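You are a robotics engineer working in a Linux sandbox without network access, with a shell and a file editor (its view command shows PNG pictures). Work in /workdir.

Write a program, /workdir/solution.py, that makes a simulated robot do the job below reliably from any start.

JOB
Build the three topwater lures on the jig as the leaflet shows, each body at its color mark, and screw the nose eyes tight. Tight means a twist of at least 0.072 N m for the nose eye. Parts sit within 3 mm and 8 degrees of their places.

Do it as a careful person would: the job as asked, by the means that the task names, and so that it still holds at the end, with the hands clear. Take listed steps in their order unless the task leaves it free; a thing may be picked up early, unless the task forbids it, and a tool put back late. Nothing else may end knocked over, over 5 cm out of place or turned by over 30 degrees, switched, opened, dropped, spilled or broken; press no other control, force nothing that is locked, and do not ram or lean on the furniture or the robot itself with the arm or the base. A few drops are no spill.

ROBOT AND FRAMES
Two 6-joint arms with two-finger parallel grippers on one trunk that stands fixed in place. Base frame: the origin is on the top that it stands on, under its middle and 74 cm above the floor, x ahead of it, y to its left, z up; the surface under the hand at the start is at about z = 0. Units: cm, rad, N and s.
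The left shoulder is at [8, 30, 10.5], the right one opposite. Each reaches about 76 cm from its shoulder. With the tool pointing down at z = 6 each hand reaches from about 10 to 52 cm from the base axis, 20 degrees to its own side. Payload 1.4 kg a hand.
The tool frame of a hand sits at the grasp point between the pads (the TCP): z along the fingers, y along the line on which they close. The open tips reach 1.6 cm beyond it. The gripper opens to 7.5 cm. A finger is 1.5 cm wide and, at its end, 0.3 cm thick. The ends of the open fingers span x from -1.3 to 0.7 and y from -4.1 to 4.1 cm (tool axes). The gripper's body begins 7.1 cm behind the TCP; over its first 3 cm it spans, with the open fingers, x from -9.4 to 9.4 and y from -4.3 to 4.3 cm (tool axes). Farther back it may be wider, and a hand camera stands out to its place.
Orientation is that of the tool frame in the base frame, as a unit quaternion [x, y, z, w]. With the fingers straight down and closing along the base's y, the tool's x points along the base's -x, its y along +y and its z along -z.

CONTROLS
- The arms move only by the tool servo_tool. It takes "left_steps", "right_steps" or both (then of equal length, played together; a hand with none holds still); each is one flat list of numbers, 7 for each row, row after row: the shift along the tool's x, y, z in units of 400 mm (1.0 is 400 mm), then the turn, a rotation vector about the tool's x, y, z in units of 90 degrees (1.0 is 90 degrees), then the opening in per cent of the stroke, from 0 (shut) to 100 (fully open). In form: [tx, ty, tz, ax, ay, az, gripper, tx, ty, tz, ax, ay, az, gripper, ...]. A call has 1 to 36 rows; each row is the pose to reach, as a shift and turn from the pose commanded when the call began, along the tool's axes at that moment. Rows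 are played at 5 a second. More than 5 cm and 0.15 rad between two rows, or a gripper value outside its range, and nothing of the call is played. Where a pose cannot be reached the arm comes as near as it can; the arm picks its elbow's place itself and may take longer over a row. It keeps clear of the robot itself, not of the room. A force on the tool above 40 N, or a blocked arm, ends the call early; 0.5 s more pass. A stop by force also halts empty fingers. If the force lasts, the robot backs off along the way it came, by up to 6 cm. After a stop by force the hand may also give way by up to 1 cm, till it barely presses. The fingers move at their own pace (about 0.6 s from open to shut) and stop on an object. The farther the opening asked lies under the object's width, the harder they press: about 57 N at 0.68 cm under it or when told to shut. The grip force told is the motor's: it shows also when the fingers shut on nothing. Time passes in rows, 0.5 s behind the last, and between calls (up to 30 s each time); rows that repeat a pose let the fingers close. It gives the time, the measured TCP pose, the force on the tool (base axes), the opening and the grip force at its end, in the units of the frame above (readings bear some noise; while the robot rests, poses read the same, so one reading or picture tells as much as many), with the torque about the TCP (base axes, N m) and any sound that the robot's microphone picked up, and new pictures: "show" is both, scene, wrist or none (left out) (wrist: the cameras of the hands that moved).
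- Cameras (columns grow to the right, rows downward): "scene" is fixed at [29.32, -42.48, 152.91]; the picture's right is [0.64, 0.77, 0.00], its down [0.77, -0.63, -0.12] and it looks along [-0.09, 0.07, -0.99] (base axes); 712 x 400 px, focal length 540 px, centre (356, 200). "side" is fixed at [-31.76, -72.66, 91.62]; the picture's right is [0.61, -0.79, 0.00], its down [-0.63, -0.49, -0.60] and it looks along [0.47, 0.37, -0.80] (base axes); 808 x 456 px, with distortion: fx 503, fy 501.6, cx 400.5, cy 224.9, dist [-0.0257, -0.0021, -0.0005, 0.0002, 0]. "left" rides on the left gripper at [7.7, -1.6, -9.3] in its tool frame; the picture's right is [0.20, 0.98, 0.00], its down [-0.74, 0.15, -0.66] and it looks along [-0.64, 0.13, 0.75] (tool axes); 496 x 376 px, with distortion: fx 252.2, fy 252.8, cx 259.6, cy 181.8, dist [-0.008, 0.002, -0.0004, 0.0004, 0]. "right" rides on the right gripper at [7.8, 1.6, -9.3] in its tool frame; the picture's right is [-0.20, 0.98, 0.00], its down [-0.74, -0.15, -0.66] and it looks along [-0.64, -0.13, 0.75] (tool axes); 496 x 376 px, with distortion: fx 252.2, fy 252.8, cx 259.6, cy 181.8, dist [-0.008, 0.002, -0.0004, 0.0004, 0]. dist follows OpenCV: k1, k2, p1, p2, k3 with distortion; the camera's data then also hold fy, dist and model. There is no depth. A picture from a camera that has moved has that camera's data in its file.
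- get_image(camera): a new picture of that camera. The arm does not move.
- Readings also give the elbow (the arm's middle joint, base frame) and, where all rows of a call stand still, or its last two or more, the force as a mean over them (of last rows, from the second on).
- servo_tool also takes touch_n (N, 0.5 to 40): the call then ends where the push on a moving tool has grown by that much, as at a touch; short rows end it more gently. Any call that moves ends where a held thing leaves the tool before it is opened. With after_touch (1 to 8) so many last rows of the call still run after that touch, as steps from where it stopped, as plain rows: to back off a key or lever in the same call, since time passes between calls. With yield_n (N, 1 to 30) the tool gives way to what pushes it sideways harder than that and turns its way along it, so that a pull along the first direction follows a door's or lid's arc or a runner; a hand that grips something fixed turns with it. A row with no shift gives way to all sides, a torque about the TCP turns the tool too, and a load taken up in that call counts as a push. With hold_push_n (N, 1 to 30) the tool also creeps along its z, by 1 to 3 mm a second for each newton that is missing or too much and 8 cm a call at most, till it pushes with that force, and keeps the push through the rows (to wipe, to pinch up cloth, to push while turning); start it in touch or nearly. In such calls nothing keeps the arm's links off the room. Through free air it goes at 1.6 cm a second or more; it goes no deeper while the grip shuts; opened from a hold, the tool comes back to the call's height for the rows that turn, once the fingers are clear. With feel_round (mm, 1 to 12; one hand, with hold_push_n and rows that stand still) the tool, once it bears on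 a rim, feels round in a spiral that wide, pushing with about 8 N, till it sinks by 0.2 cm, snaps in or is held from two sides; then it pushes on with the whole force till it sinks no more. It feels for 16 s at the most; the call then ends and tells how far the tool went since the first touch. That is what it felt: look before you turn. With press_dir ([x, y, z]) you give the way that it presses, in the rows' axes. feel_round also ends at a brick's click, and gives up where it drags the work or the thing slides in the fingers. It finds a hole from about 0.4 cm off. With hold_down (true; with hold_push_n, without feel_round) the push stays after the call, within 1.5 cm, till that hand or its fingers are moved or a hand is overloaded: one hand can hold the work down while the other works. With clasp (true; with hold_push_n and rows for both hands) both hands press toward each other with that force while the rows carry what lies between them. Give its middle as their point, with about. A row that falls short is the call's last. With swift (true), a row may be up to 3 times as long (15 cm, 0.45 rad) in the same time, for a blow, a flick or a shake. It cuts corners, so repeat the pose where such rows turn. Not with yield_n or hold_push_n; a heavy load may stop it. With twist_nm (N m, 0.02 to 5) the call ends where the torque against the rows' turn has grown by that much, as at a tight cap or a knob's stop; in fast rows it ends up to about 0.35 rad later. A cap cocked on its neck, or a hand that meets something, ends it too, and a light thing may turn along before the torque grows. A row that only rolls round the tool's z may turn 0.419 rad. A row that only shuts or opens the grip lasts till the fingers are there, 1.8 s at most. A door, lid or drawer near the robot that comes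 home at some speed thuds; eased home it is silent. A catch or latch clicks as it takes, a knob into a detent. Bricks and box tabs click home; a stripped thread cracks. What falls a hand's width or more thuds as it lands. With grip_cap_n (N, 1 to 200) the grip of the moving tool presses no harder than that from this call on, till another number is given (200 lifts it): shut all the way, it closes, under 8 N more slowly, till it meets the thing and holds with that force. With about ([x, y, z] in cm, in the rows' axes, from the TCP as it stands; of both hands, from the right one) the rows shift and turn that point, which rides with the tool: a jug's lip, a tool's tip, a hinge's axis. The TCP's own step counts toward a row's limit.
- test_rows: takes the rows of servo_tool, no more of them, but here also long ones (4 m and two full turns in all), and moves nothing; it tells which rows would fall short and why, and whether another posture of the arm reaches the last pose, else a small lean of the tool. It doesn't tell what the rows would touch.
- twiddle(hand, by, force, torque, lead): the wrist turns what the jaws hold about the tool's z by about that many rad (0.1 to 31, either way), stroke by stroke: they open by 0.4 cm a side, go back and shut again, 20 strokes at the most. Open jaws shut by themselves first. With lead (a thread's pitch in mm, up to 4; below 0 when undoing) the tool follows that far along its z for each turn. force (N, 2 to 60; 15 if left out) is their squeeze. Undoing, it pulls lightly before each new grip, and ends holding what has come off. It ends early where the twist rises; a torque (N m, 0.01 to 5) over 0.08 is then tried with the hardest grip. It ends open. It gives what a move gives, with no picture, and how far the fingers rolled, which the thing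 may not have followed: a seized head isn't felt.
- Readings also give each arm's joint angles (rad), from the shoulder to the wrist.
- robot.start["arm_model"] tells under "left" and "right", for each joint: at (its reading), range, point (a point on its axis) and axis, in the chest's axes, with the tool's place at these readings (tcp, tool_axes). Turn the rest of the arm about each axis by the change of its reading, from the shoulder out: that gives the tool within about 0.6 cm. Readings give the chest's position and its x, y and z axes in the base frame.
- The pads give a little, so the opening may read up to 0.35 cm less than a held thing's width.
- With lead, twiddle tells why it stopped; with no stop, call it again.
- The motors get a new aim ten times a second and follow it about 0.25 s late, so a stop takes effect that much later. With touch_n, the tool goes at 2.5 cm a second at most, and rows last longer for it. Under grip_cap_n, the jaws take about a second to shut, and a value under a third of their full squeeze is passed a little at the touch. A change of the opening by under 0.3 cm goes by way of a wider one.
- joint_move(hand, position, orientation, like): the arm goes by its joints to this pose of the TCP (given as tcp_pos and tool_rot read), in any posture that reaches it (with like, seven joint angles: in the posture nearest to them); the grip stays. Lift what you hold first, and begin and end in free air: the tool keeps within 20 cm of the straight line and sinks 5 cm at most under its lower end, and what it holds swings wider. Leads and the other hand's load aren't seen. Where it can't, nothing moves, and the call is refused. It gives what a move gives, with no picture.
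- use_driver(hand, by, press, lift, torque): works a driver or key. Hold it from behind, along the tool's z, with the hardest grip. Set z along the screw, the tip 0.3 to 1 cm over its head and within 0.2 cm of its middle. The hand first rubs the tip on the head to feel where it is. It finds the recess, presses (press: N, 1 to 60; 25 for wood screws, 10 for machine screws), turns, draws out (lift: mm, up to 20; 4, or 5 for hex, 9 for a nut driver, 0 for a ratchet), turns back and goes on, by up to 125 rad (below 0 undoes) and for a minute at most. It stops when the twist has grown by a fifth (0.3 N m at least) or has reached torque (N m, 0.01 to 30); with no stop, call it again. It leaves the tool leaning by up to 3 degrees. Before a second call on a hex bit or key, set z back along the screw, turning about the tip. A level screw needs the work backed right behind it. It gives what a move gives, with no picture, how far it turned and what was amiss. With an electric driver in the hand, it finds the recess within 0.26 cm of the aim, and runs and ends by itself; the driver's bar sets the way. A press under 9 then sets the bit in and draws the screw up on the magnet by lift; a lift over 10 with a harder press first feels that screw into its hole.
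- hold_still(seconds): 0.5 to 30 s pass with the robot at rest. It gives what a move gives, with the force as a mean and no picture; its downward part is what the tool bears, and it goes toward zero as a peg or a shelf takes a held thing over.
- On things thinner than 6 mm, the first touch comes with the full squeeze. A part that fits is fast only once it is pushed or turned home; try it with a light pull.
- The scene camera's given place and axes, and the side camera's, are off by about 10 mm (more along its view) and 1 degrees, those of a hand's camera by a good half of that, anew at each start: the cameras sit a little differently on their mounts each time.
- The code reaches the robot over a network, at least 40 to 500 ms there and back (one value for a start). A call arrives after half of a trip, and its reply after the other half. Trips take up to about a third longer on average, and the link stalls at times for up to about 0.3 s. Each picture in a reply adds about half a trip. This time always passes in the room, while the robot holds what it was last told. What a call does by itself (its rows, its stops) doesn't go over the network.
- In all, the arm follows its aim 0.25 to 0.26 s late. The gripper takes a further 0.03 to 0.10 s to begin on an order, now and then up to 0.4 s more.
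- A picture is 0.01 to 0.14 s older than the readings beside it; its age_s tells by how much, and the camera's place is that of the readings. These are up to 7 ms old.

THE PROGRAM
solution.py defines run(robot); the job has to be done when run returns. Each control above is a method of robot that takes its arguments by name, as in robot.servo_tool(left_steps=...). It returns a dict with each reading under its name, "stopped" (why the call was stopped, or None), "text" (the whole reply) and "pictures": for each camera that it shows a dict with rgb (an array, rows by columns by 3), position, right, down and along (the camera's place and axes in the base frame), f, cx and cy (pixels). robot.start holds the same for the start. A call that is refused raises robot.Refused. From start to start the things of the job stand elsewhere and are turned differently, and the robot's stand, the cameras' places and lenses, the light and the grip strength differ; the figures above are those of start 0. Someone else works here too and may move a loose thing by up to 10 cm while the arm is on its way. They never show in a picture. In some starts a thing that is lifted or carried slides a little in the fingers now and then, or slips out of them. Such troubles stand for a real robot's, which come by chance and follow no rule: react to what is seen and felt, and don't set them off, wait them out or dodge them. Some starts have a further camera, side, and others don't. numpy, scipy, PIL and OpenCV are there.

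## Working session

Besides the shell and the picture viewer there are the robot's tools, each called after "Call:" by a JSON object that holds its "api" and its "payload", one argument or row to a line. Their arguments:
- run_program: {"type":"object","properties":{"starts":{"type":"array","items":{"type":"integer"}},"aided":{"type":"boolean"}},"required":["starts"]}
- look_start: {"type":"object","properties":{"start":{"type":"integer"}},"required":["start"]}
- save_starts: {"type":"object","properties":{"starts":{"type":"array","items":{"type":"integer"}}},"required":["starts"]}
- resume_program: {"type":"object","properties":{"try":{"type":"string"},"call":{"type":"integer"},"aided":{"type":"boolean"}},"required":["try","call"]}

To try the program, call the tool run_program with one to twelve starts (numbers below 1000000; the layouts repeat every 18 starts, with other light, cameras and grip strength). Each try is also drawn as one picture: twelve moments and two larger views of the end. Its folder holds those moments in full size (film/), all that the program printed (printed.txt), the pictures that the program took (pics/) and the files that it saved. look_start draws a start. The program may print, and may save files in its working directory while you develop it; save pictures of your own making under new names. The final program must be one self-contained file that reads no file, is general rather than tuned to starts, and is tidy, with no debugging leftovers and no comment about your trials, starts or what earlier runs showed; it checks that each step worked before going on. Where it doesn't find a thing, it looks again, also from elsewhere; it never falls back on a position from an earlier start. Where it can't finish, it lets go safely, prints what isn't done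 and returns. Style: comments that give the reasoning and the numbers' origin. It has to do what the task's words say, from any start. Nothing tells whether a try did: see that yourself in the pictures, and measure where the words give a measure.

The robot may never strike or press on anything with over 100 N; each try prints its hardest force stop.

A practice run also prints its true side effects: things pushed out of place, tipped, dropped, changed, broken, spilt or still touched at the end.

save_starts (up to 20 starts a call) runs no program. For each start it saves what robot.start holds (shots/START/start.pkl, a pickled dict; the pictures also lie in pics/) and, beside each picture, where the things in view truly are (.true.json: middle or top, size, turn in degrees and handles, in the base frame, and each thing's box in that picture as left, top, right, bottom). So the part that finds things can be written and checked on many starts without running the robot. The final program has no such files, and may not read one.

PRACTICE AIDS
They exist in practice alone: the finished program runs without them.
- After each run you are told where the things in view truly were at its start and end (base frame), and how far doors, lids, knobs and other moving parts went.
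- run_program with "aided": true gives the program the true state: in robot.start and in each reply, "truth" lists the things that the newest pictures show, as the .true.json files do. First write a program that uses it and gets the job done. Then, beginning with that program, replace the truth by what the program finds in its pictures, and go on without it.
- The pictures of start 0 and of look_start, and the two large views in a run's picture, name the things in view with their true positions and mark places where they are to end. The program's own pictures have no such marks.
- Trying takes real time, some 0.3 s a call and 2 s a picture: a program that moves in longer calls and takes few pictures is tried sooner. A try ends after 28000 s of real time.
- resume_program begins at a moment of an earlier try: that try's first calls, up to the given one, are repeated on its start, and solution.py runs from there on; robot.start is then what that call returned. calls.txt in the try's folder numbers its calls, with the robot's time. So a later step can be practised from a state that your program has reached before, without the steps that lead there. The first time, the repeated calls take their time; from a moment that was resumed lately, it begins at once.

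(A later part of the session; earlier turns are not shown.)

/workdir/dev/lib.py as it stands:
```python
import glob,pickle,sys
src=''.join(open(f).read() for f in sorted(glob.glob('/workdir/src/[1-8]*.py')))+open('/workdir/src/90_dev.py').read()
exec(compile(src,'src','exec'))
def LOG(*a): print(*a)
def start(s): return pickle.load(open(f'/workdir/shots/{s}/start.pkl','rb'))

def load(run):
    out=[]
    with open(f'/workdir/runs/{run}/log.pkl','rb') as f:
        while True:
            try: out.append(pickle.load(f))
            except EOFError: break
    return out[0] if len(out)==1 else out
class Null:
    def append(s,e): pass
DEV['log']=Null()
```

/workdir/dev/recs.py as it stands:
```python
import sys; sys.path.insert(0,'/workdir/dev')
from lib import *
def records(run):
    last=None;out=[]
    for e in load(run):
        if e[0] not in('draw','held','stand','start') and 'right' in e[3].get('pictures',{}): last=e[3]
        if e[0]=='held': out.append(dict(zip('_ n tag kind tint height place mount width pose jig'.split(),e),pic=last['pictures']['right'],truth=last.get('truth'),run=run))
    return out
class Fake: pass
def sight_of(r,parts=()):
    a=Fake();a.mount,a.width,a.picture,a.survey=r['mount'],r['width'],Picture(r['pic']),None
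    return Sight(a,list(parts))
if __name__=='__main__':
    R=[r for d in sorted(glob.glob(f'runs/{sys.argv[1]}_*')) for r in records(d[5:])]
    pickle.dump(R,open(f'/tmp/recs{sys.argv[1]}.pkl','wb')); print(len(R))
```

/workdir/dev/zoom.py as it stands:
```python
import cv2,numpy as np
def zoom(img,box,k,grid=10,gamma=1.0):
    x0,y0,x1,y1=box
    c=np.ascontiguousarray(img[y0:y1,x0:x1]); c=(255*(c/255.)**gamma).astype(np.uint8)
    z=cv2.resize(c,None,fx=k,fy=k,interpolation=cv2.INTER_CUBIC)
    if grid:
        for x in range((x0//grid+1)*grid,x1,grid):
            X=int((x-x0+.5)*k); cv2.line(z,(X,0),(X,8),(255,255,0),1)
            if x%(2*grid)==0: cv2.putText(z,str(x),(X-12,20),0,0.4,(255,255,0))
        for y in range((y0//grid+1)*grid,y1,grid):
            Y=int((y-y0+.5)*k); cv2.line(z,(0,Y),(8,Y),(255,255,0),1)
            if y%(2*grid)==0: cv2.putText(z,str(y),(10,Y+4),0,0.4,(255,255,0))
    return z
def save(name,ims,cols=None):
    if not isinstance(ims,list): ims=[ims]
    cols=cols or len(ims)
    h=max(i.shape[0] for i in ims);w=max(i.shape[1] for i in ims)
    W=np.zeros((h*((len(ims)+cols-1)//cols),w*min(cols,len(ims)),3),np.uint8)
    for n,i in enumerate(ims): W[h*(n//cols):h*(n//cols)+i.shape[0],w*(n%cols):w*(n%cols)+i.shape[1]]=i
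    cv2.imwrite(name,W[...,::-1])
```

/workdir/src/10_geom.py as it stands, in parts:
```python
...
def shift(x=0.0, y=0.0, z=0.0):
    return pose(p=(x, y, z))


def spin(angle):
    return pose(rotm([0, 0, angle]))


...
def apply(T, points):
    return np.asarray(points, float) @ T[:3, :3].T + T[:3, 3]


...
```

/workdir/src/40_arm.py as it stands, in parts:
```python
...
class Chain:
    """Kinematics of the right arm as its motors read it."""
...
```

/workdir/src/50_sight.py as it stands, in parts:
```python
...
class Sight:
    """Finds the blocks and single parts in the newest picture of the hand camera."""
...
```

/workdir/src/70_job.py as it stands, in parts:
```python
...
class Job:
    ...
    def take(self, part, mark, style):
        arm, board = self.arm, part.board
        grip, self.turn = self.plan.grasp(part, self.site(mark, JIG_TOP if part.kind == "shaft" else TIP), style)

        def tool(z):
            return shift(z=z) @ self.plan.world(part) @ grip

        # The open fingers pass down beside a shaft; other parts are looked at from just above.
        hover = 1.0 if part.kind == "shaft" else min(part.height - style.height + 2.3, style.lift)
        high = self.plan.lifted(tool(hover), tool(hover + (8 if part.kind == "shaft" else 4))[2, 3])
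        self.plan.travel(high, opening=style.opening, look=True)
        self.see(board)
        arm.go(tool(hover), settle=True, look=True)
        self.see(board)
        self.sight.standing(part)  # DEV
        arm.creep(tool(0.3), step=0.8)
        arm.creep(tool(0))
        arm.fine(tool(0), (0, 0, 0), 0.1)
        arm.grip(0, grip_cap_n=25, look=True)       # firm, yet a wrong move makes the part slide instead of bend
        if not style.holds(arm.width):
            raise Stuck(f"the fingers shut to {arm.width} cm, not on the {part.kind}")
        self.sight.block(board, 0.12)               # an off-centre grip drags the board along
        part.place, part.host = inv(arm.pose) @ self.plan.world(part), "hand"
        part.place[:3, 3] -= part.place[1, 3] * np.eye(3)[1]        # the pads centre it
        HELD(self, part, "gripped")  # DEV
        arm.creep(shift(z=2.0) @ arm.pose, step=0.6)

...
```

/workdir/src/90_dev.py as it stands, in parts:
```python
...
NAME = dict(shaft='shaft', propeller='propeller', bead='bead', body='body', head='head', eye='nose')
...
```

```bash
cd /workdir
dev/py dev/recs.py 018; cat > /tmp/h.py <<'E'
from lib import *
for f in('017','018'):
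  R=pickle.load(open(f'/tmp/recs{f}.pkl','rb'));n=0
  for r in R:
    if r['tag']=='gripped': G=r
    if r['tag']!='carried': continue
    mid=5.3 if r['kind']=='shaft' else r['height']/2
    P=apply(G['place'],[0,0,mid]);j=[t for t in r['truth'] if t['name']=='lure jig']
    W=r['pose'] if not j else shift(*j[0]['centre'][:2])@spin(np.radians(j[0]['yaw']))@inv(r['jig'])@r['pose']
    c=[(apply(inv(W),t['centre'])-P,t) for t in r['truth'] if NAME[r['kind']] in t['name']]
    c=[x for x in c if norm(x[0])<2]
    if not c: continue
    e,t=min(c,key=lambda x:norm(x[0]));n+=1
    if norm(e)>0.2 or t['tilt']>3: print(r['run'],r['n'],r['kind'],r['tint'],e.round(2),'tilt',t['tilt'],'w',G['width'],r['width'])
  print(n)
E
dev/py /tmp/h.py
```

```text
488
017_start21 45 shaft brass [ 0.12 -0.04  0.59] tilt 2 w 0.19 0.19
017_start23 31 shaft brass [-0.   -0.07  0.46] tilt 0 w 0.18 0.2
017_start23 50 shaft brass [ 0.01 -0.03  0.2 ] tilt 0 w 0.19 0.19
017_start26 244 body white [ 0.01 -0.09 -0.28] tilt 2 w 2.35 2.29
132
018_start29 114 propeller None [-0.11 -0.   -0.23] tilt 0 w 1.03 1.03
018_start30 188 bead red [ 0.02 -0.06 -0.23] tilt 0 w 1.25 1.25
018_start31 365 propeller None [ 0.15 -0.15 -0.08] tilt 0 w 1.0 1.0
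018_start33 242 body orange [-0.04 -0.12 -0.03] tilt 4 w 2.29 2.29
018_start34 32 shaft brass [ 0.23 -0.04  0.35] tilt 2 w 0.23 0.19
018_start39 103 propeller None [-0.09 -0.03 -0.2 ] tilt 0 w 1.03 1.03
018_start39 215 body white [ 0.17  0.09 -0.1 ] tilt 1 w 2.47 2.47
018_start39 276 head black [ 0.09 -0.1   0.5 ] tilt 3 w 2.43 2.26
018_start39 298 head red [ 0.09 -0.06  0.32] tilt 3 w 2.41 2.32
018_start42 284 head black [ 0.2   0.02 -0.17] tilt 0 w 2.38 2.38
182
```

```bash
cd /workdir; sed -n '/STEP (.propeller., None, .orange.) [45]/,$p' runs/018_start40/log.txt | cut -c1-170 | head -50; echo; for s in 27 39 42; do grep -v "block\|standing" runs/018_start$s/log.txt | grep -B14 -m1 "thud" | cut -c1-150; echo; done
```

```text
[236] STEP ('propeller', None, 'orange') 488.3
[236] grasp propeller None 0.81 [  10. -119.  -21.]
[238] block small 85/93 slack 0.02 surprise 8.0 d [-0.238  0.052  0.083  0.003  0.004  0.003]
[239] block small 70/92 slack 0.02 surprise 55.6 d [-0.15   0.155 -0.144  0.001 -0.002 -0.001]
[239] block small 82/92 slack 0.5 surprise 34.5 d [-0.162  0.188 -0.17   0.001 -0.001 -0.   ]
[239] standing propeller None small 37 46 [ 0.016  0.02   0.028 -0.005]
[245] block small 91/98 slack 0.12 surprise 35.8 d [ 0.223  0.051  0.152 -0.004 -0.001 -0.011]
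[245] held gripped propeller w 0.9 (array([2.59, 0.07, 0.2 ]), 'yaw', -16, 'tilt', 2)
[247] servo_tool ['stopped in row 21 (right hand): the held thing left the tool; the commanded pose is now the measured one']
[247] RECOVER Stuck('stopped in row 21 (right hand): the held thing left the tool; the commanded pose is now the measured one')
[251] block small 13/13 slack 0.02 surprise 0.3 d [-0.036 -0.024 -0.001  0.001 -0.001 -0.001]
[251] block small 13/13 slack 0.5 surprise 0.0 d [-0.057 -0.044  0.025 -0.    -0.    -0.001]
[251] RECOVER Moved('small')
[254] above small (np.float64(11.755975788929705), array([ 25.8  , -66.3  ,   4.241]))
[255] block small 215/234 slack 0.0 surprise 3.9 d [ 1.585 -0.103 -0.115  0.006 -0.     0.025]
[255] grasp propeller None 0.66 [  15. -118.  -21.]
[256] block small 78/80 slack 0.02 surprise 8.7 d [-0.17   0.092 -0.063  0.007  0.003 -0.   ]
[257] block small 96/96 slack 0.02 surprise 19.8 d [ 0.183  0.011  0.079 -0.003 -0.001 -0.002]
[257] standing propeller None small 11 46 [ 0.04   0.017  0.013 -0.105]
[263] block small 98/103 slack 0.12 surprise 1.2 d [ 0.102  0.023 -0.007 -0.001 -0.001 -0.002]
[263] held gripped propeller w 0.85 (array([-4.9 , 30.59,  0.9 ]), 'yaw', 30, 'tilt', 0)
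[265] servo_tool ['stopped in row 7 (right hand): the held thing left the tool; the commanded pose is now the measured one']
[265] RECOVER Stuck('stopped in row 7 (right hand): the held thing left the tool; the commanded pose is now the measured one')
[269] block small 0/12 slack 0.02 surprise 0.0 d [0. 0. 0. 0. 0. 0.]
[269] block small 16/16 slack 0.5 surprise 8.9 d [-0.252 -1.713  0.101  0.018 -0.001  0.033]
[269] standing propeller None small 9 27 [-0.016 -0.041 -0.012 -0.073]
[270] block small 11/11 slack 0.02 surprise 3.1 d [-0.123 -0.039  0.039  0.002 -0.002 -0.   ]
[270] block small 11/11 slack 0.5 surprise 0.2 d [-0.163 -0.092  0.082 -0.001 -0.    -0.002]
[270] RECOVER Moved('small')
[273] above small (np.float64(10.080845027414298), array([ 24.8  , -67.3  ,   4.189]))
[274] block small 183/236 slack 0.0 surprise 3.2 d [ 1.482 -0.271 -0.126  0.004  0.001  0.008]
[274] grasp propeller None 0.66 [  15. -120.  -21.]
[275] block small 88/91 slack 0.02 surprise 1.7 d [-0.012  0.08   0.027  0.     0.004  0.   ]
[276] block small 97/99 slack 0.02 surprise 5.1 d [ 0.004 -0.083  0.024  0.001 -0.001 -0.   ]
[276] standing propeller None small 14 45 [ 0.083  0.042  0.032 -0.016]
[282] block small 99/103 slack 0.12 surprise 1.1 d [ 0.044 -0.01   0.004  0.    -0.002 -0.001]
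[282] held gripped propeller w 0.83 (array([-3.52, 31.78,  0.9 ]), 'yaw', 32, 'tilt', 0)
[285] block jig 0/8 slack 0.02 surprise 0.0 d [ 0.  0. -0. -0.  0.  0.]
[285] block jig 0/8 slack 0.5 surprise 0.0 d [ 0.  0. -0. -0. -0. -0.]
[285] GAVE UP jig
[287] block small 14/111 slack 0.1 surprise 7.2 d [-0.029  0.115 -0.041  0.006  0.001  0.017]
[291] END
[293] wall 20:05:53 665.2

[476]   down 13.85 [0. 0.] [-0.017 -0.07  13.861]
[477]   down 13.55 [0. 0.] [-0.04  -0.076 13.636]
[478]   down 13.25 [0. 0.] [-0.025  0.055 13.2  ]
[478] turn [-12.5  14.5] 10.62 10.52
[484] STEP ('eye', None, 'green') 836.6
[484] grasp eye brass 0.61 [   0. -111.  -40.]
[489] held gripped eye w 1.22 None
[491] heldfit eye 17 17 21 [-0.012 -0.007  0.074 -0.034]
[491] held carried eye w 1.22 None
[498]   down 14.15 [0. 0.] [-0.144 -0.088 14.126]
[499]   down 13.85 [0. 0.] [-0.072 -0.17  14.055]
[500]   down 13.55 [0. 0.] [-0.167 -0.192 14.037]
[501]   down 13.25 [0. 0.] [-0.337 -0.471 13.885]
[502] started [92.583  0.   ] [-0.126  0.114 13.871] 0.06
[503] servo_tool ['heard: thud']

[363] stroke 1453 1.16 0.15 0.023 [ 0.093 -0.085 15.185]
[364] stroke 1459 1.16 0.22 0.033 [ 0.051 -0.128 15.2  ]
[365] stroke 1465 1.17 0.2 0.032 [ 0.047 -0.098 15.197]
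[366] back -0.06
[367] STEP ('eye', None, 'orange') 774.0
[367] grasp eye brass 0.62 [  0. -79. -20.]
[375] held gripped eye w 1.18 None
[377] heldfit eye 14 16 18 [-0.045 -0.02   0.117 -0.028]
[377] held carried eye w 1.17 None
[382]   down 14.15 [0. 0.] [-0.007 -0.101 14.093]
[383]   down 13.85 [0. 0.] [ 0.007 -0.13  14.103]
[384]   down 13.55 [0. 0.] [ 0.03  -0.189 14.034]
[385]   down 13.25 [0. 0.] [-0.042 -0.451 13.802]
[386] started [89.368  0.   ] [-0.115  0.009 13.91 ] 0.1
[387] servo_tool ['heard: thud']

[424] stroke 1453 1.18 0.16 0.025 [ 0.135  0.023 15.25 ]
[425] stroke 1459 1.17 0.18 0.032 [ 0.119 -0.024 15.247]
[426] stroke 1465 1.12 0.22 0.027 [ 0.054 -0.039 15.283]
[427] back -0.05
[428] STEP ('eye', None, 'white') 951.0
[428] grasp eye brass 0.61 [  0. -89.  10.]
[436] held gripped eye w 1.17 None
[438] heldfit eye 15 16 20 [-0.121 -0.007  0.174 -0.024]
[438] held carried eye w 1.17 None
[445]   down 14.15 [0. 0.] [ 0.04  -0.048 14.21 ]
[446]   down 13.85 [0. 0.] [ 0.076 -0.071 14.068]
[447]   down 13.55 [0. 0.] [ 0.084 -0.197 14.039]
[448]   down 13.25 [0. 0.] [ 0.087 -0.406 13.766]
[449] started [87.64  0.  ] [ 0.038  0.017 13.839] 0.07
[450] servo_tool ['heard: thud']
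```

```bash
cd /workdir; grep "STEP\|grasp" runs/018_start40/log.txt | cut -c1-100 | tail -16; sed -n '/^\[21[0-9]\]/,/^\[238\]/p' runs/018_start40/log.txt | cut -c1-150 | tail -22;  dev/py dev/view.py 018_start40 4 0.8 - 236 238 239 245 251 255 263 285
```

```text
[121] STEP ('bead', None, 'green') 270.2
[121] grasp bead red 1.07 [ 10. -39. -41.]
[141] STEP ('bead', None, 'orange') 307.5
[141] grasp bead red 1.11 [ 10. -69. -21.]
[158] STEP ('bead', None, 'white') 341.4
[158] grasp bead red 1.1 [ 10. -79.  20.]
[180] STEP ('body', 'green', 'green') 381.4
[180] grasp body green 1.1 [ 10.  60. -41.]
[202] STEP ('body', 'orange', 'orange') 421.3
[202] grasp body orange 1.1 [ 10.  40. -21.]
[219] STEP ('body', 'white', 'white') 455.1
[219] grasp body white 1.1 [10. 60. 20.]
[236] STEP ('propeller', None, 'orange') 488.3
[236] grasp propeller None 0.81 [  10. -119.  -21.]
[255] grasp propeller None 0.66 [  15. -118.  -21.]
[274] grasp propeller None 0.66 [  15. -120.  -21.]
[216] turn [-50.   0.] 7.56 5.720000000000001
[219] block jig 197/245 slack 0.0 surprise 4.4 d [ 0.013  0.06   0.036  0.003 -0.005 -0.002]
[219] standing body orange jig 31 48 [-0.009 -0.019 -0.012  0.   ]
[219] STEP ('body', 'white', 'white') 455.1
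[219] grasp body white 1.1 [10. 60. 20.]
[220] block tall 144/155 slack 0.02 surprise 5.4 d [ 0.019 -0.178 -0.009  0.    -0.002  0.004]
[221] block tall 142/156 slack 0.02 surprise 0.9 d [ 0.004 -0.02   0.01   0.002  0.001  0.001]
[221] standing body white tall 42 48 [ 0.047 -0.04   0.057 -0.01 ]
[224] block tall 113/151 slack 0.12 surprise 2.0 d [ 0.016  0.095  0.043 -0.    -0.    -0.004]
[224] held gripped body w 2.44 (array([ 2.02, -0.18, -0.  ]), 'yaw', 1, 'tilt', 1)
[226] block jig 149/199 slack 0.02 surprise 6.9 d [ 0.098  0.049  0.019  0.002 -0.009  0.002]
[226] heldfit body 17 24 32 [ 0.127  0.044 -0.112  0.007]
[226] held carried body w 2.44 (array([-0.09, -0.02,  0.03]), 'yaw', 0, 'tilt', 1)
[231]   down 14.15 [0. 0.] [-0.029 -0.056 14.299]
[232]   down 13.85 [0. 0.] [-0.045 -0.027 13.715]
[233]   down 13.55 [0. 0.] [-0.005 -0.076 13.574]
[233] turn [-30.   0.] 6.9799999999999995 5.720000000000001
[236] block jig 162/217 slack 0.0 surprise 2.0 d [-0.051 -0.047 -0.003 -0.001 -0.002  0.002]
[236] standing body white jig 33 48 [ 0.022 -0.012  0.043  0.   ]
[236] STEP ('propeller', None, 'orange') 488.3
[236] grasp propeller None 0.81 [  10. -119.  -21.]
[238] block small 85/93 slack 0.02 surprise 8.0 d [-0.238  0.052  0.083  0.003  0.004  0.003]
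```

View /workdir/runs/018_start40/film.png

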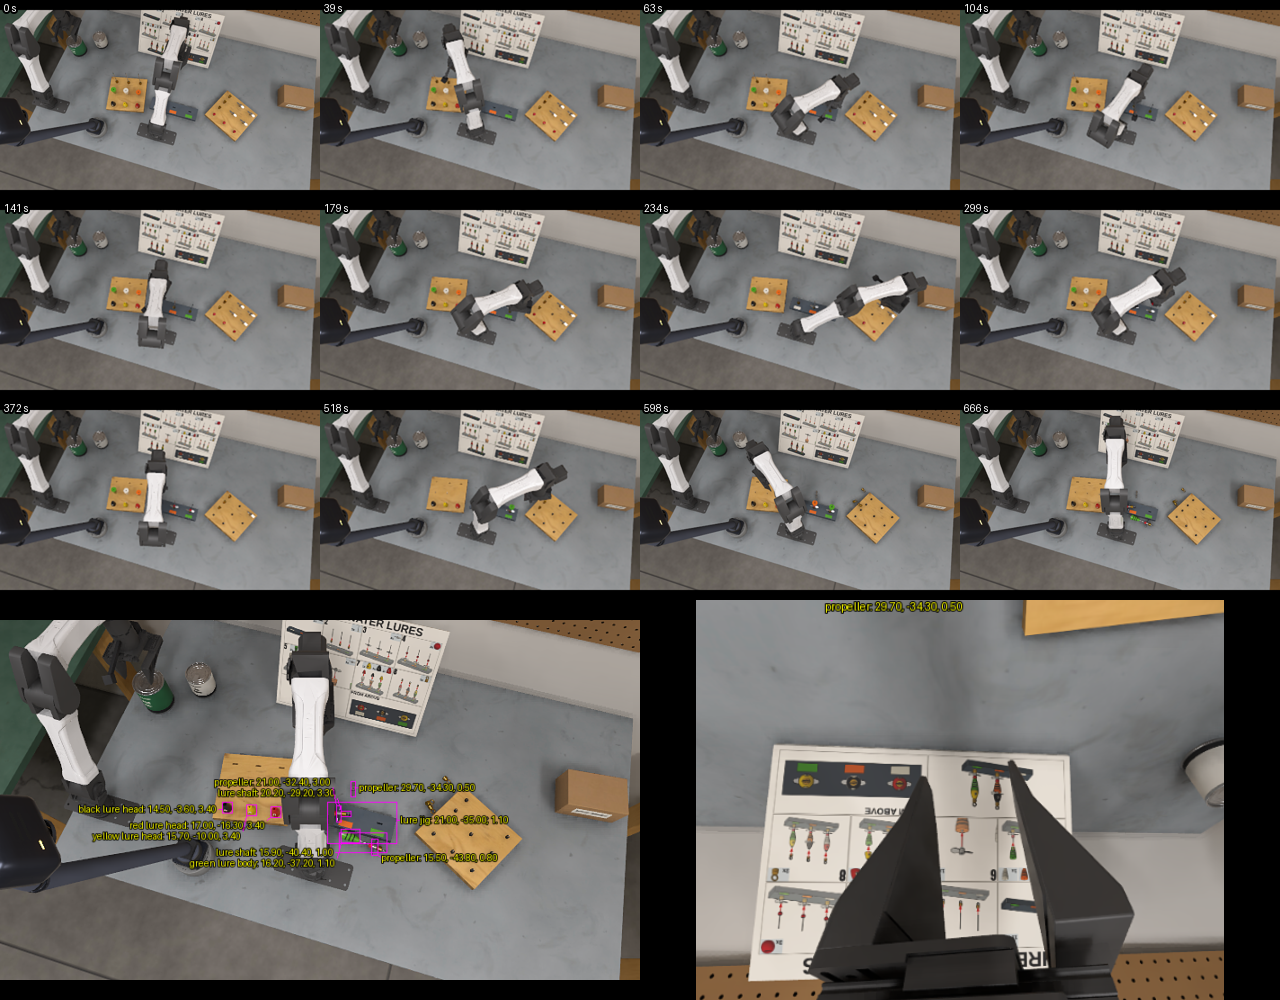

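View /workdir/pics/a.png

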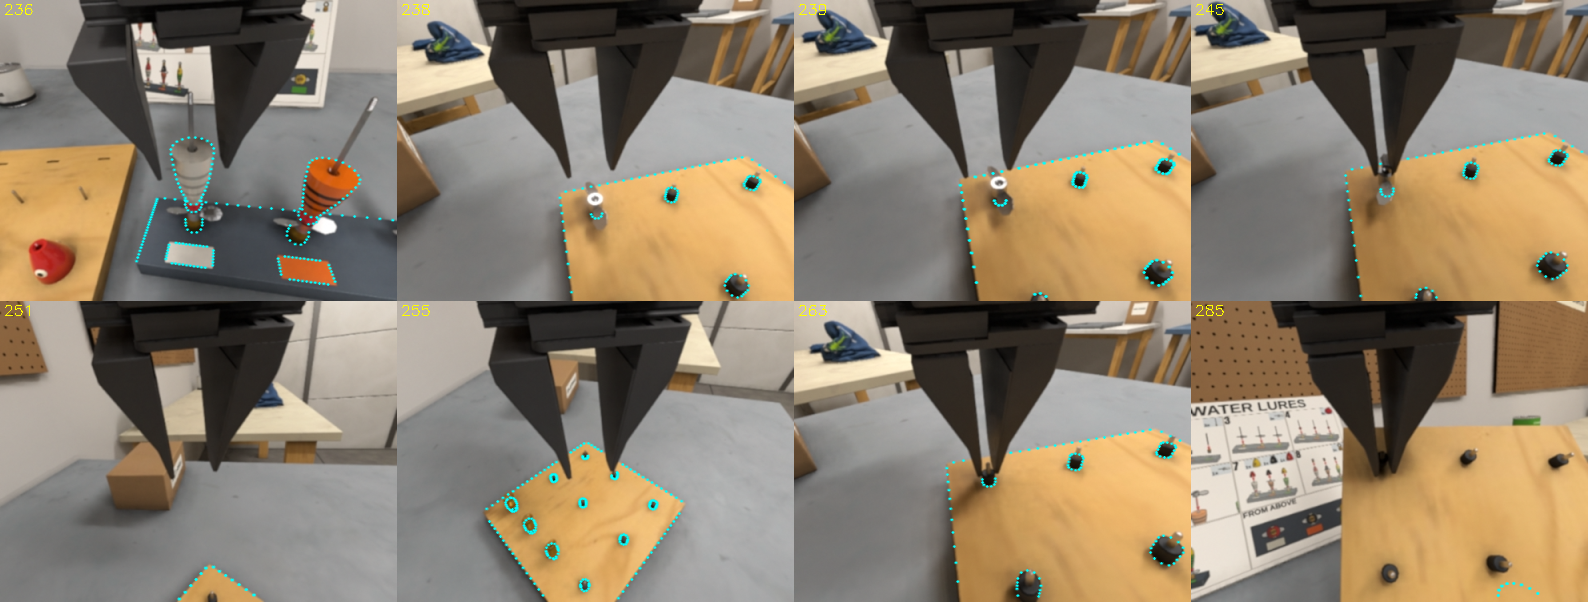

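```bash
cd /workdir; cat > dev/calls.py <<'E'
import sys
from lib import *
L=load(sys.argv[1]);a,b=int(sys.argv[2]),int(sys.argv[3])
for e in L:
    if e[0] in('servo_tool','joint_move') and a<=e[1]<=b:
        r=e[3];print(e[1],e[0][:5],len(e[2].get('right_steps',[]))//7,r['right_tcp_pos'],'F',r['right_force'],'M',r['right_moment'],'w',r['right_width'],np.array(r['right_joint angles'])[Chain.MOVING],r['stopped'] and r['stopped'][:60])
E
dev/py dev/calls.py 018_start40 235 250
```

```text
235 servo 5 [21.66, -25.91, 10.92] F [2.5, 1.6, 2.6] M [-0.04, 0.06, -0.07] w 2.44 [ 0.248 -0.503  2.248  1.145  1.534 -0.112] None
236 servo 2 [21.65, -25.91, 10.91] F [1.1, 1.0, 2.6] M [-0.03, 0.03, -0.03] w 4.24 [ 0.248 -0.503  2.248  1.145  1.534 -0.113] None
237 servo 36 [27.23, -75.66, 10.15] F [-1.9, 3.5, -1.1] M [-0.12, 0.06, -0.01] w 2.65 [-1.134  0.939  0.534  1.41   1.759  0.801] None
238 servo 3 [27.33, -76.18, 8.77] F [-0.7, 2.5, -0.6] M [-0.17, 0.0, 0.0] w 2.65 [-1.152  0.981  0.511  1.414  1.73   0.878] None
239 servo 8 [27.68, -76.83, 7.37] F [-4.4, 9.6, -3.3] M [-0.31, -0.09, -0.06] w 2.65 [-1.155  1.028  0.478  1.401  1.716  0.885] None
240 servo 3 [27.27, -76.16, 4.57] F [-3.9, 7.9, -3.4] M [-0.07, -0.06, 0.02] w 2.65 [-1.159  1.021  0.602  1.342  1.714  0.885] None
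241 servo 1 [27.27, -76.21, 4.5] F [2.6, -3.8, 1.5] M [0.02, 0.05, -0.03] w 2.65 [-1.159  1.012  0.62   1.328  1.714  0.885] None
242 servo 1 [27.3, -76.18, 4.5] F [1.7, -2.9, -0.7] M [-0.01, 0.04, -0.06] w 2.65 [-1.159  1.012  0.621  1.326  1.714  0.883] None
243 servo 1 [27.28, -76.21, 4.53] F [4.1, -9.0, 2.0] M [0.03, 0.1, -0.02] w 2.65 [-1.161  1.011  0.621  1.325  1.707  0.883] None
244 servo 1 [27.2, -76.27, 4.56] F [1.8, -4.1, -0.2] M [0.02, -0.06, -0.02] w 2.65 [-1.161  1.009  0.625  1.323  1.714  0.883] None
245 servo 2 [27.27, -76.46, 5.9] F [-3.3, 6.5, -0.9] M [-0.02, -0.02, 0.0] w 0.9 [-1.161  0.99   0.613  1.33   1.717  0.881] None
246 servo 4 [28.6, -79.42, 8.44] F [-2.0, 6.1, -3.0] M [-0.83, -0.4, -0.01] w 0.9 [-1.159  1.087  0.335  1.374  1.716  0.881] None
247 servo 36 [23.3, -49.71, 18.64] F [-2.2, 1.5, -2.3] M [-0.04, -0.02, 0.02] w 0.0 [-0.876  0.01   1.555  1.422  1.602  0.276] stopped in row 21 (right hand): the held thing left the tool
248 servo 2 [23.31, -49.74, 18.66] F [-1.3, 2.5, -2.8] M [-0.02, 0.0, 0.03] w 2.59 [-0.876  0.01   1.553  1.422  1.602  0.276] None
249 servo 3 [23.38, -49.87, 17.42] F [-1.6, 2.7, -1.8] M [-0.07, -0.02, -0.03] w 2.59 [-0.892  0.072  1.545  1.445  1.58   0.274] None
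250 joint 0 [23.34, -49.92, 17.42] F [-0.1, 1.8, -0.9] M [-0.03, -0.04, -0.03] w 2.59 [-0.895  0.072  1.545  1.443  1.576  0.265] None
```

```bash
cd /workdir; dev/py dev/view.py 018_start40 3 3.5 190,100,330,220 239n 245n 263n; cat > /tmp/h.py <<'E'
from lib import *
import glob
for d in sorted(glob.glob('runs/01[78]_*')):
    L=load(d[5:]);prev=None;out=[]
    for e in L:
        if e[0]!='servo_tool': continue
        r=e[3]
        if e[2].get('grip_cap_n',200)<100:
            dz=np.subtract(r['right_tcp_pos'],prev['right_tcp_pos'])
            if abs(dz[2])>0.12: out.append(f"{e[1]} w{r['right_width']} r{np.hypot(r['right_tcp_pos'][0]-6,r['right_tcp_pos'][1]+30):.0f} {dz.round(2)}")
        prev=r
    print(d[5:],' | '.join(out))
E
dev/py /tmp/h.py; dev/py dev/calls.py 018_start40 256 265
```

```text
017_start18 124 w1.2 r30 [ 0.   -0.02 -0.12] | 270 w2.61 r26 [ 0.   -0.12 -0.12] | 289 w2.58 r33 [ 0.05 -0.08 -0.14] | 331 w1.17 r32 [-0.04 -0.03 -0.31]
017_start19 165 w1.26 r40 [-0.05  0.12 -0.15] | 205 w2.28 r33 [ 0.01  0.03 -0.32] | 410 w1.16 r36 [0.07 0.02 0.12]
017_start20 9 w0.21 r30 [ 0.1  -0.05 -0.19] | 30 w0.2 r34 [-0.04  0.   -0.12] | 109 w1.03 r35 [-0.07  0.22 -0.21] | 131 w1.02 r39 [ 0.04  0.01 -0.14] | 152 w0.99 r42 [-0.02 -0.02 -0.14] | 176 w1.2 r27 [ 0.09  0.03 -0.2 ] | 195 w1.27 r33 [ 0.   -0.11  0.14] | 256 w2.29 r25 [ 0.01 -0.01 -0.19] | 278 w2.45 r30 [ 0.01  0.   -0.26] | 325 w2.39 r27 [ 0.    0.04 -0.14] | 370 w2.4 r21 [ 0.   -0.05 -0.12]
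017_start21 61 w1.0 r43 [ 0.   -0.22  0.14] | 85 w0.98 r47 [-0.02 -0.03 -0.28] | 173 w1.22 r44 [-0.05  0.09 -0.13] | 198 w2.46 r32 [0.02 0.08 0.14]
017_start22 47 w0.17 r37 [0.14 0.03 0.18] | 83 w1.02 r42 [-0.01  0.06 -0.18]
017_start23 62 w1.05 r39 [-0.01  0.08 -0.13] | 84 w1.04 r44 [-0.02 -0.01 -0.16] | 110 w1.02 r44 [-0.04 -0.06  0.17]
017_start24 102 w1.03 r46 [-0.05  0.22 -0.13]
017_start25 12 w0.16 r24 [-0.13 -0.08 -0.13] | 30 w0.22 r28 [0.14 0.1  0.28] | 158 w1.23 r36 [ 0.02  0.03 -0.18] | 240 w2.31 r24 [-0.04 -0.02 -0.12] | 263 w1.0 r47 [-0.02 -0.01  0.21] | 305 w2.5 r28 [-0.03  0.01 -0.19]
017_start26 82 w1.01 r44 [ 0.06 -0.06  0.2 ] | 151 w1.28 r41 [ 0.01  0.03 -0.15] | 308 w2.4 r31 [ 0.   -0.14 -0.13]
017_start32 11 w0.21 r24 [ 0.13 -0.07  0.14] | 111 w1.02 r49 [ 0.01  0.01 -0.21] | 152 w1.28 r38 [-0.08  0.07 -0.28] | 194 w2.28 r30 [-0.02 -0.1  -0.19]
017_start34 
017_start35 180 w1.22 r47 [ 0.08  0.19 -0.32]
018_start27 38 w0.2 r33 [ 0.1   0.03 -0.13] | 54 w1.01 r35 [ 0.02 -0.02 -0.13] | 95 w0.99 r40 [-0.03  0.02 -0.14] | 381 w2.32 r23 [-0.02 -0.01 -0.16] | 422 w2.38 r21 [0.05 0.03 0.12] | 489 w1.22 r28 [-0.01 -0.02 -0.12]
018_start28 9 w0.17 r32 [-0.05  0.07 -0.14] | 100 w1.0 r47 [ 0.   -0.12  0.21] | 240 w1.19 r42 [-0.09 -0.08 -0.17] | 308 w1.01 r51 [ 0.08 -0.05  0.16] | 328 w2.4 r26 [0.08 0.23 0.21] | 368 w2.39 r21 [-0.02  0.07 -0.12]
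018_start29 67 w1.02 r42 [-0.01  0.04 -0.15] | 90 w1.03 r46 [ 0.    0.08 -0.36] | 240 w1.26 r43 [-0.05  0.02 -0.24] | 260 w2.31 r34 [-0.07 -0.04  0.13] | 515 w1.16 r41 [ 0.01 -0.02 -0.18]
018_start30 29 w0.18 r35 [0.04 0.02 0.17] | 111 w1.02 r49 [ 0.   -0.01 -0.27] | 186 w1.25 r48 [ 0.06 -0.01  0.13] | 300 w2.38 r32 [-0.11 -0.12 -0.14] | 396 w1.17 r37 [ 0.04 -0.05 -0.21]
018_start31 27 w0.16 r31 [-0.03 -0.05 -0.23] | 45 w0.19 r35 [-0.07 -0.01 -0.14] | 321 w2.26 r22 [-0.07 -0.09 -0.19] | 363 w1.0 r46 [ 0.05 -0.06  0.27] | 446 w1.16 r30 [-0.03  0.01 -0.16]
018_start33 10 w0.17 r35 [ 0.03  0.01 -0.12] | 31 w0.16 r38 [ 0.07  0.04 -0.15] | 66 w0.99 r38 [-0.1   0.2  -0.16] | 201 w1.25 r46 [0.02 0.03 0.17] | 259 w2.46 r33 [0.01 0.05 0.13] | 331 w2.38 r24 [ 0.04 -0.01 -0.16] | 351 w1.2 r31 [ 0.05  0.03 -0.19]
018_start34 12 w0.18 r43 [-0.2   0.25 -0.23] | 30 w0.23 r50 [ 0.32 -0.13  0.45] | 198 w2.49 r57 [-0.1   0.05  0.33] | 243 w2.32 r51 [ 0.09 -0.07  0.35]
018_start39 179 w2.46 r31 [-0.07 -0.14 -0.19]
018_start40 49 w0.17 r37 [ 0.03 -0.08 -0.44] | 127 w1.25 r32 [ 0.07 -0.11  0.13] | 245 w0.9 r51 [ 0.07 -0.19  1.34]
018_start41 49 w0.2 r44 [0.07 0.02 0.24] | 180 w1.28 r34 [ 0.04  0.1  -0.13] | 226 w2.43 r39 [-0.02 -0.01 -0.21] | 243 w2.37 r30 [-0.02 -0.06 -0.15] | 418 w1.13 r36 [ 0.    0.05 -0.2 ] | 473 w1.17 r39 [-0.03  0.03 -0.32]
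018_start42 12 w0.16 r30 [-0.24 -0.02 -0.19] | 63 w0.99 r42 [-0.07 -0.15 -0.2 ] | 374 w1.2 r39 [-0.02  0.11 -0.32]
018_start43 12 w0.2 r23 [-0.19 -0.06 -0.19] | 47 w0.18 r33 [-0.07 -0.01 -0.18] | 99 w1.02 r45 [-0.02 -0.12 -0.18] | 183 w1.23 r36 [ 0.01  0.   -0.14] | 345 w2.29 r30 [-0.05 -0.03 -0.27] | 362 w2.29 r19 [0.08 0.06 0.18] | 377 w2.35 r24 [ 0.03 -0.07 -0.22] | 529 w1.16 r33 [ 0.07 -0.11  0.2 ] | 590 w1.19 r36 [-0.05  0.06 -0.25]
256 servo 23 [28.26, -77.34, 9.66] F [-2.2, 5.6, -4.4] M [-0.42, -0.13, 0.01] w 2.59 [-1.122  0.995  0.457  1.389  1.798  0.888] None
257 servo 8 [27.62, -76.04, 7.24] F [-5.7, 11.4, -2.7] M [-0.08, -0.07, 0.03] w 2.59 [-1.127  0.923  0.681  1.297  1.787  0.89 ] None
258 servo 3 [27.39, -75.92, 4.62] F [4.7, -9.5, 1.9] M [0.09, 0.06, -0.02] w 2.59 [-1.131  0.906  0.819  1.192  1.784  0.888] None
259 servo 1 [27.56, -75.82, 4.57] F [0.6, -2.5, 1.7] M [0.05, 0.01, 0.06] w 2.58 [-1.127  0.894  0.845  1.173  1.784  0.89 ] None
260 servo 1 [27.74, -76.52, 5.21] F [2.7, -5.5, 1.2] M [0.08, 0.05, 0.09] w 2.59 [-1.129  0.892  0.826  1.161  1.785  0.89 ] None
261 servo 2 [27.37, -75.97, 4.55] F [1.7, -2.2, 1.9] M [-0.06, 0.07, -0.01] w 2.59 [-1.133  0.892  0.846  1.168  1.782  0.89 ] None
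262 servo 1 [27.6, -76.23, 5.08] F [4.5, -10.3, 3.1] M [0.11, 0.09, -0.03] w 2.59 [-1.129  0.89   0.833  1.168  1.785  0.89 ] None
263 servo 2 [27.59, -76.12, 5.03] F [0.8, -2.5, 0.1] M [0.09, 0.05, 0.0] w 0.85 [-1.129  0.89   0.833  1.171  1.785  0.89 ] None
264 servo 4 [27.51, -75.92, 6.44] F [-6.9, 11.9, -6.2] M [-0.24, -0.13, -0.01] w 0.84 [-1.129  0.906  0.747  1.253  1.787  0.89 ] None
265 servo 35 [27.05, -74.82, 18.33] F [-0.2, 0.3, 1.3] M [-0.02, 0.02, -0.06] w 0.0 [-1.1    0.764  0.546  1.375  1.785  0.482] stopped in row 7 (right hand): the held thing left the tool;
```

View /workdir/pics/a.png

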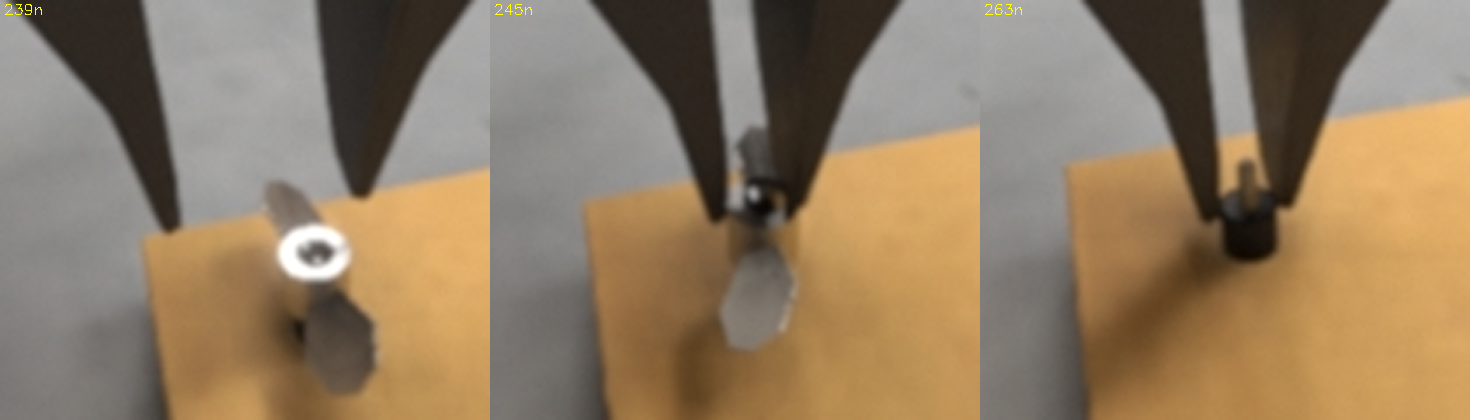

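```bash
cd /workdir; ls; ls src dev; wc -l src/*
```

```text
dev
pics
runs
shots
solution.py
src
start0
dev:
A.txt
B.txt
base0.py
base1.py
build.sh
bundle.py
calls.py
cases.py
err_A.pkl
err_B.pkl
err_jig.pkl
exp1.py
exp2.py
exp3.py
exp4.py
fing.pkl
fing.py
full.py
held.py
hv.py
join.py
kin.py
last.sh
lib.py
mock.py
mont.py
moved.py
py
recs.py
resume.txt
snap.py
t1.py
t10.py
t2.py
t3.py
t4.py
t5.py
t6.py
t7.py
t8.py
t9.py
view.py
vis0.py
yaws.py
zoom.py

src:
10_geom.py
20_models.py
30_vision.py
35_scene.py
40_arm.py
50_sight.py
60_plan.py
70_job.py
90_dev.py
   79 src/10_geom.py
  221 src/20_models.py
  125 src/30_vision.py
   42 src/35_scene.py
  243 src/40_arm.py
   98 src/50_sight.py
  137 src/60_plan.py
  454 src/70_job.py
   53 src/90_dev.py
 1452 total
```

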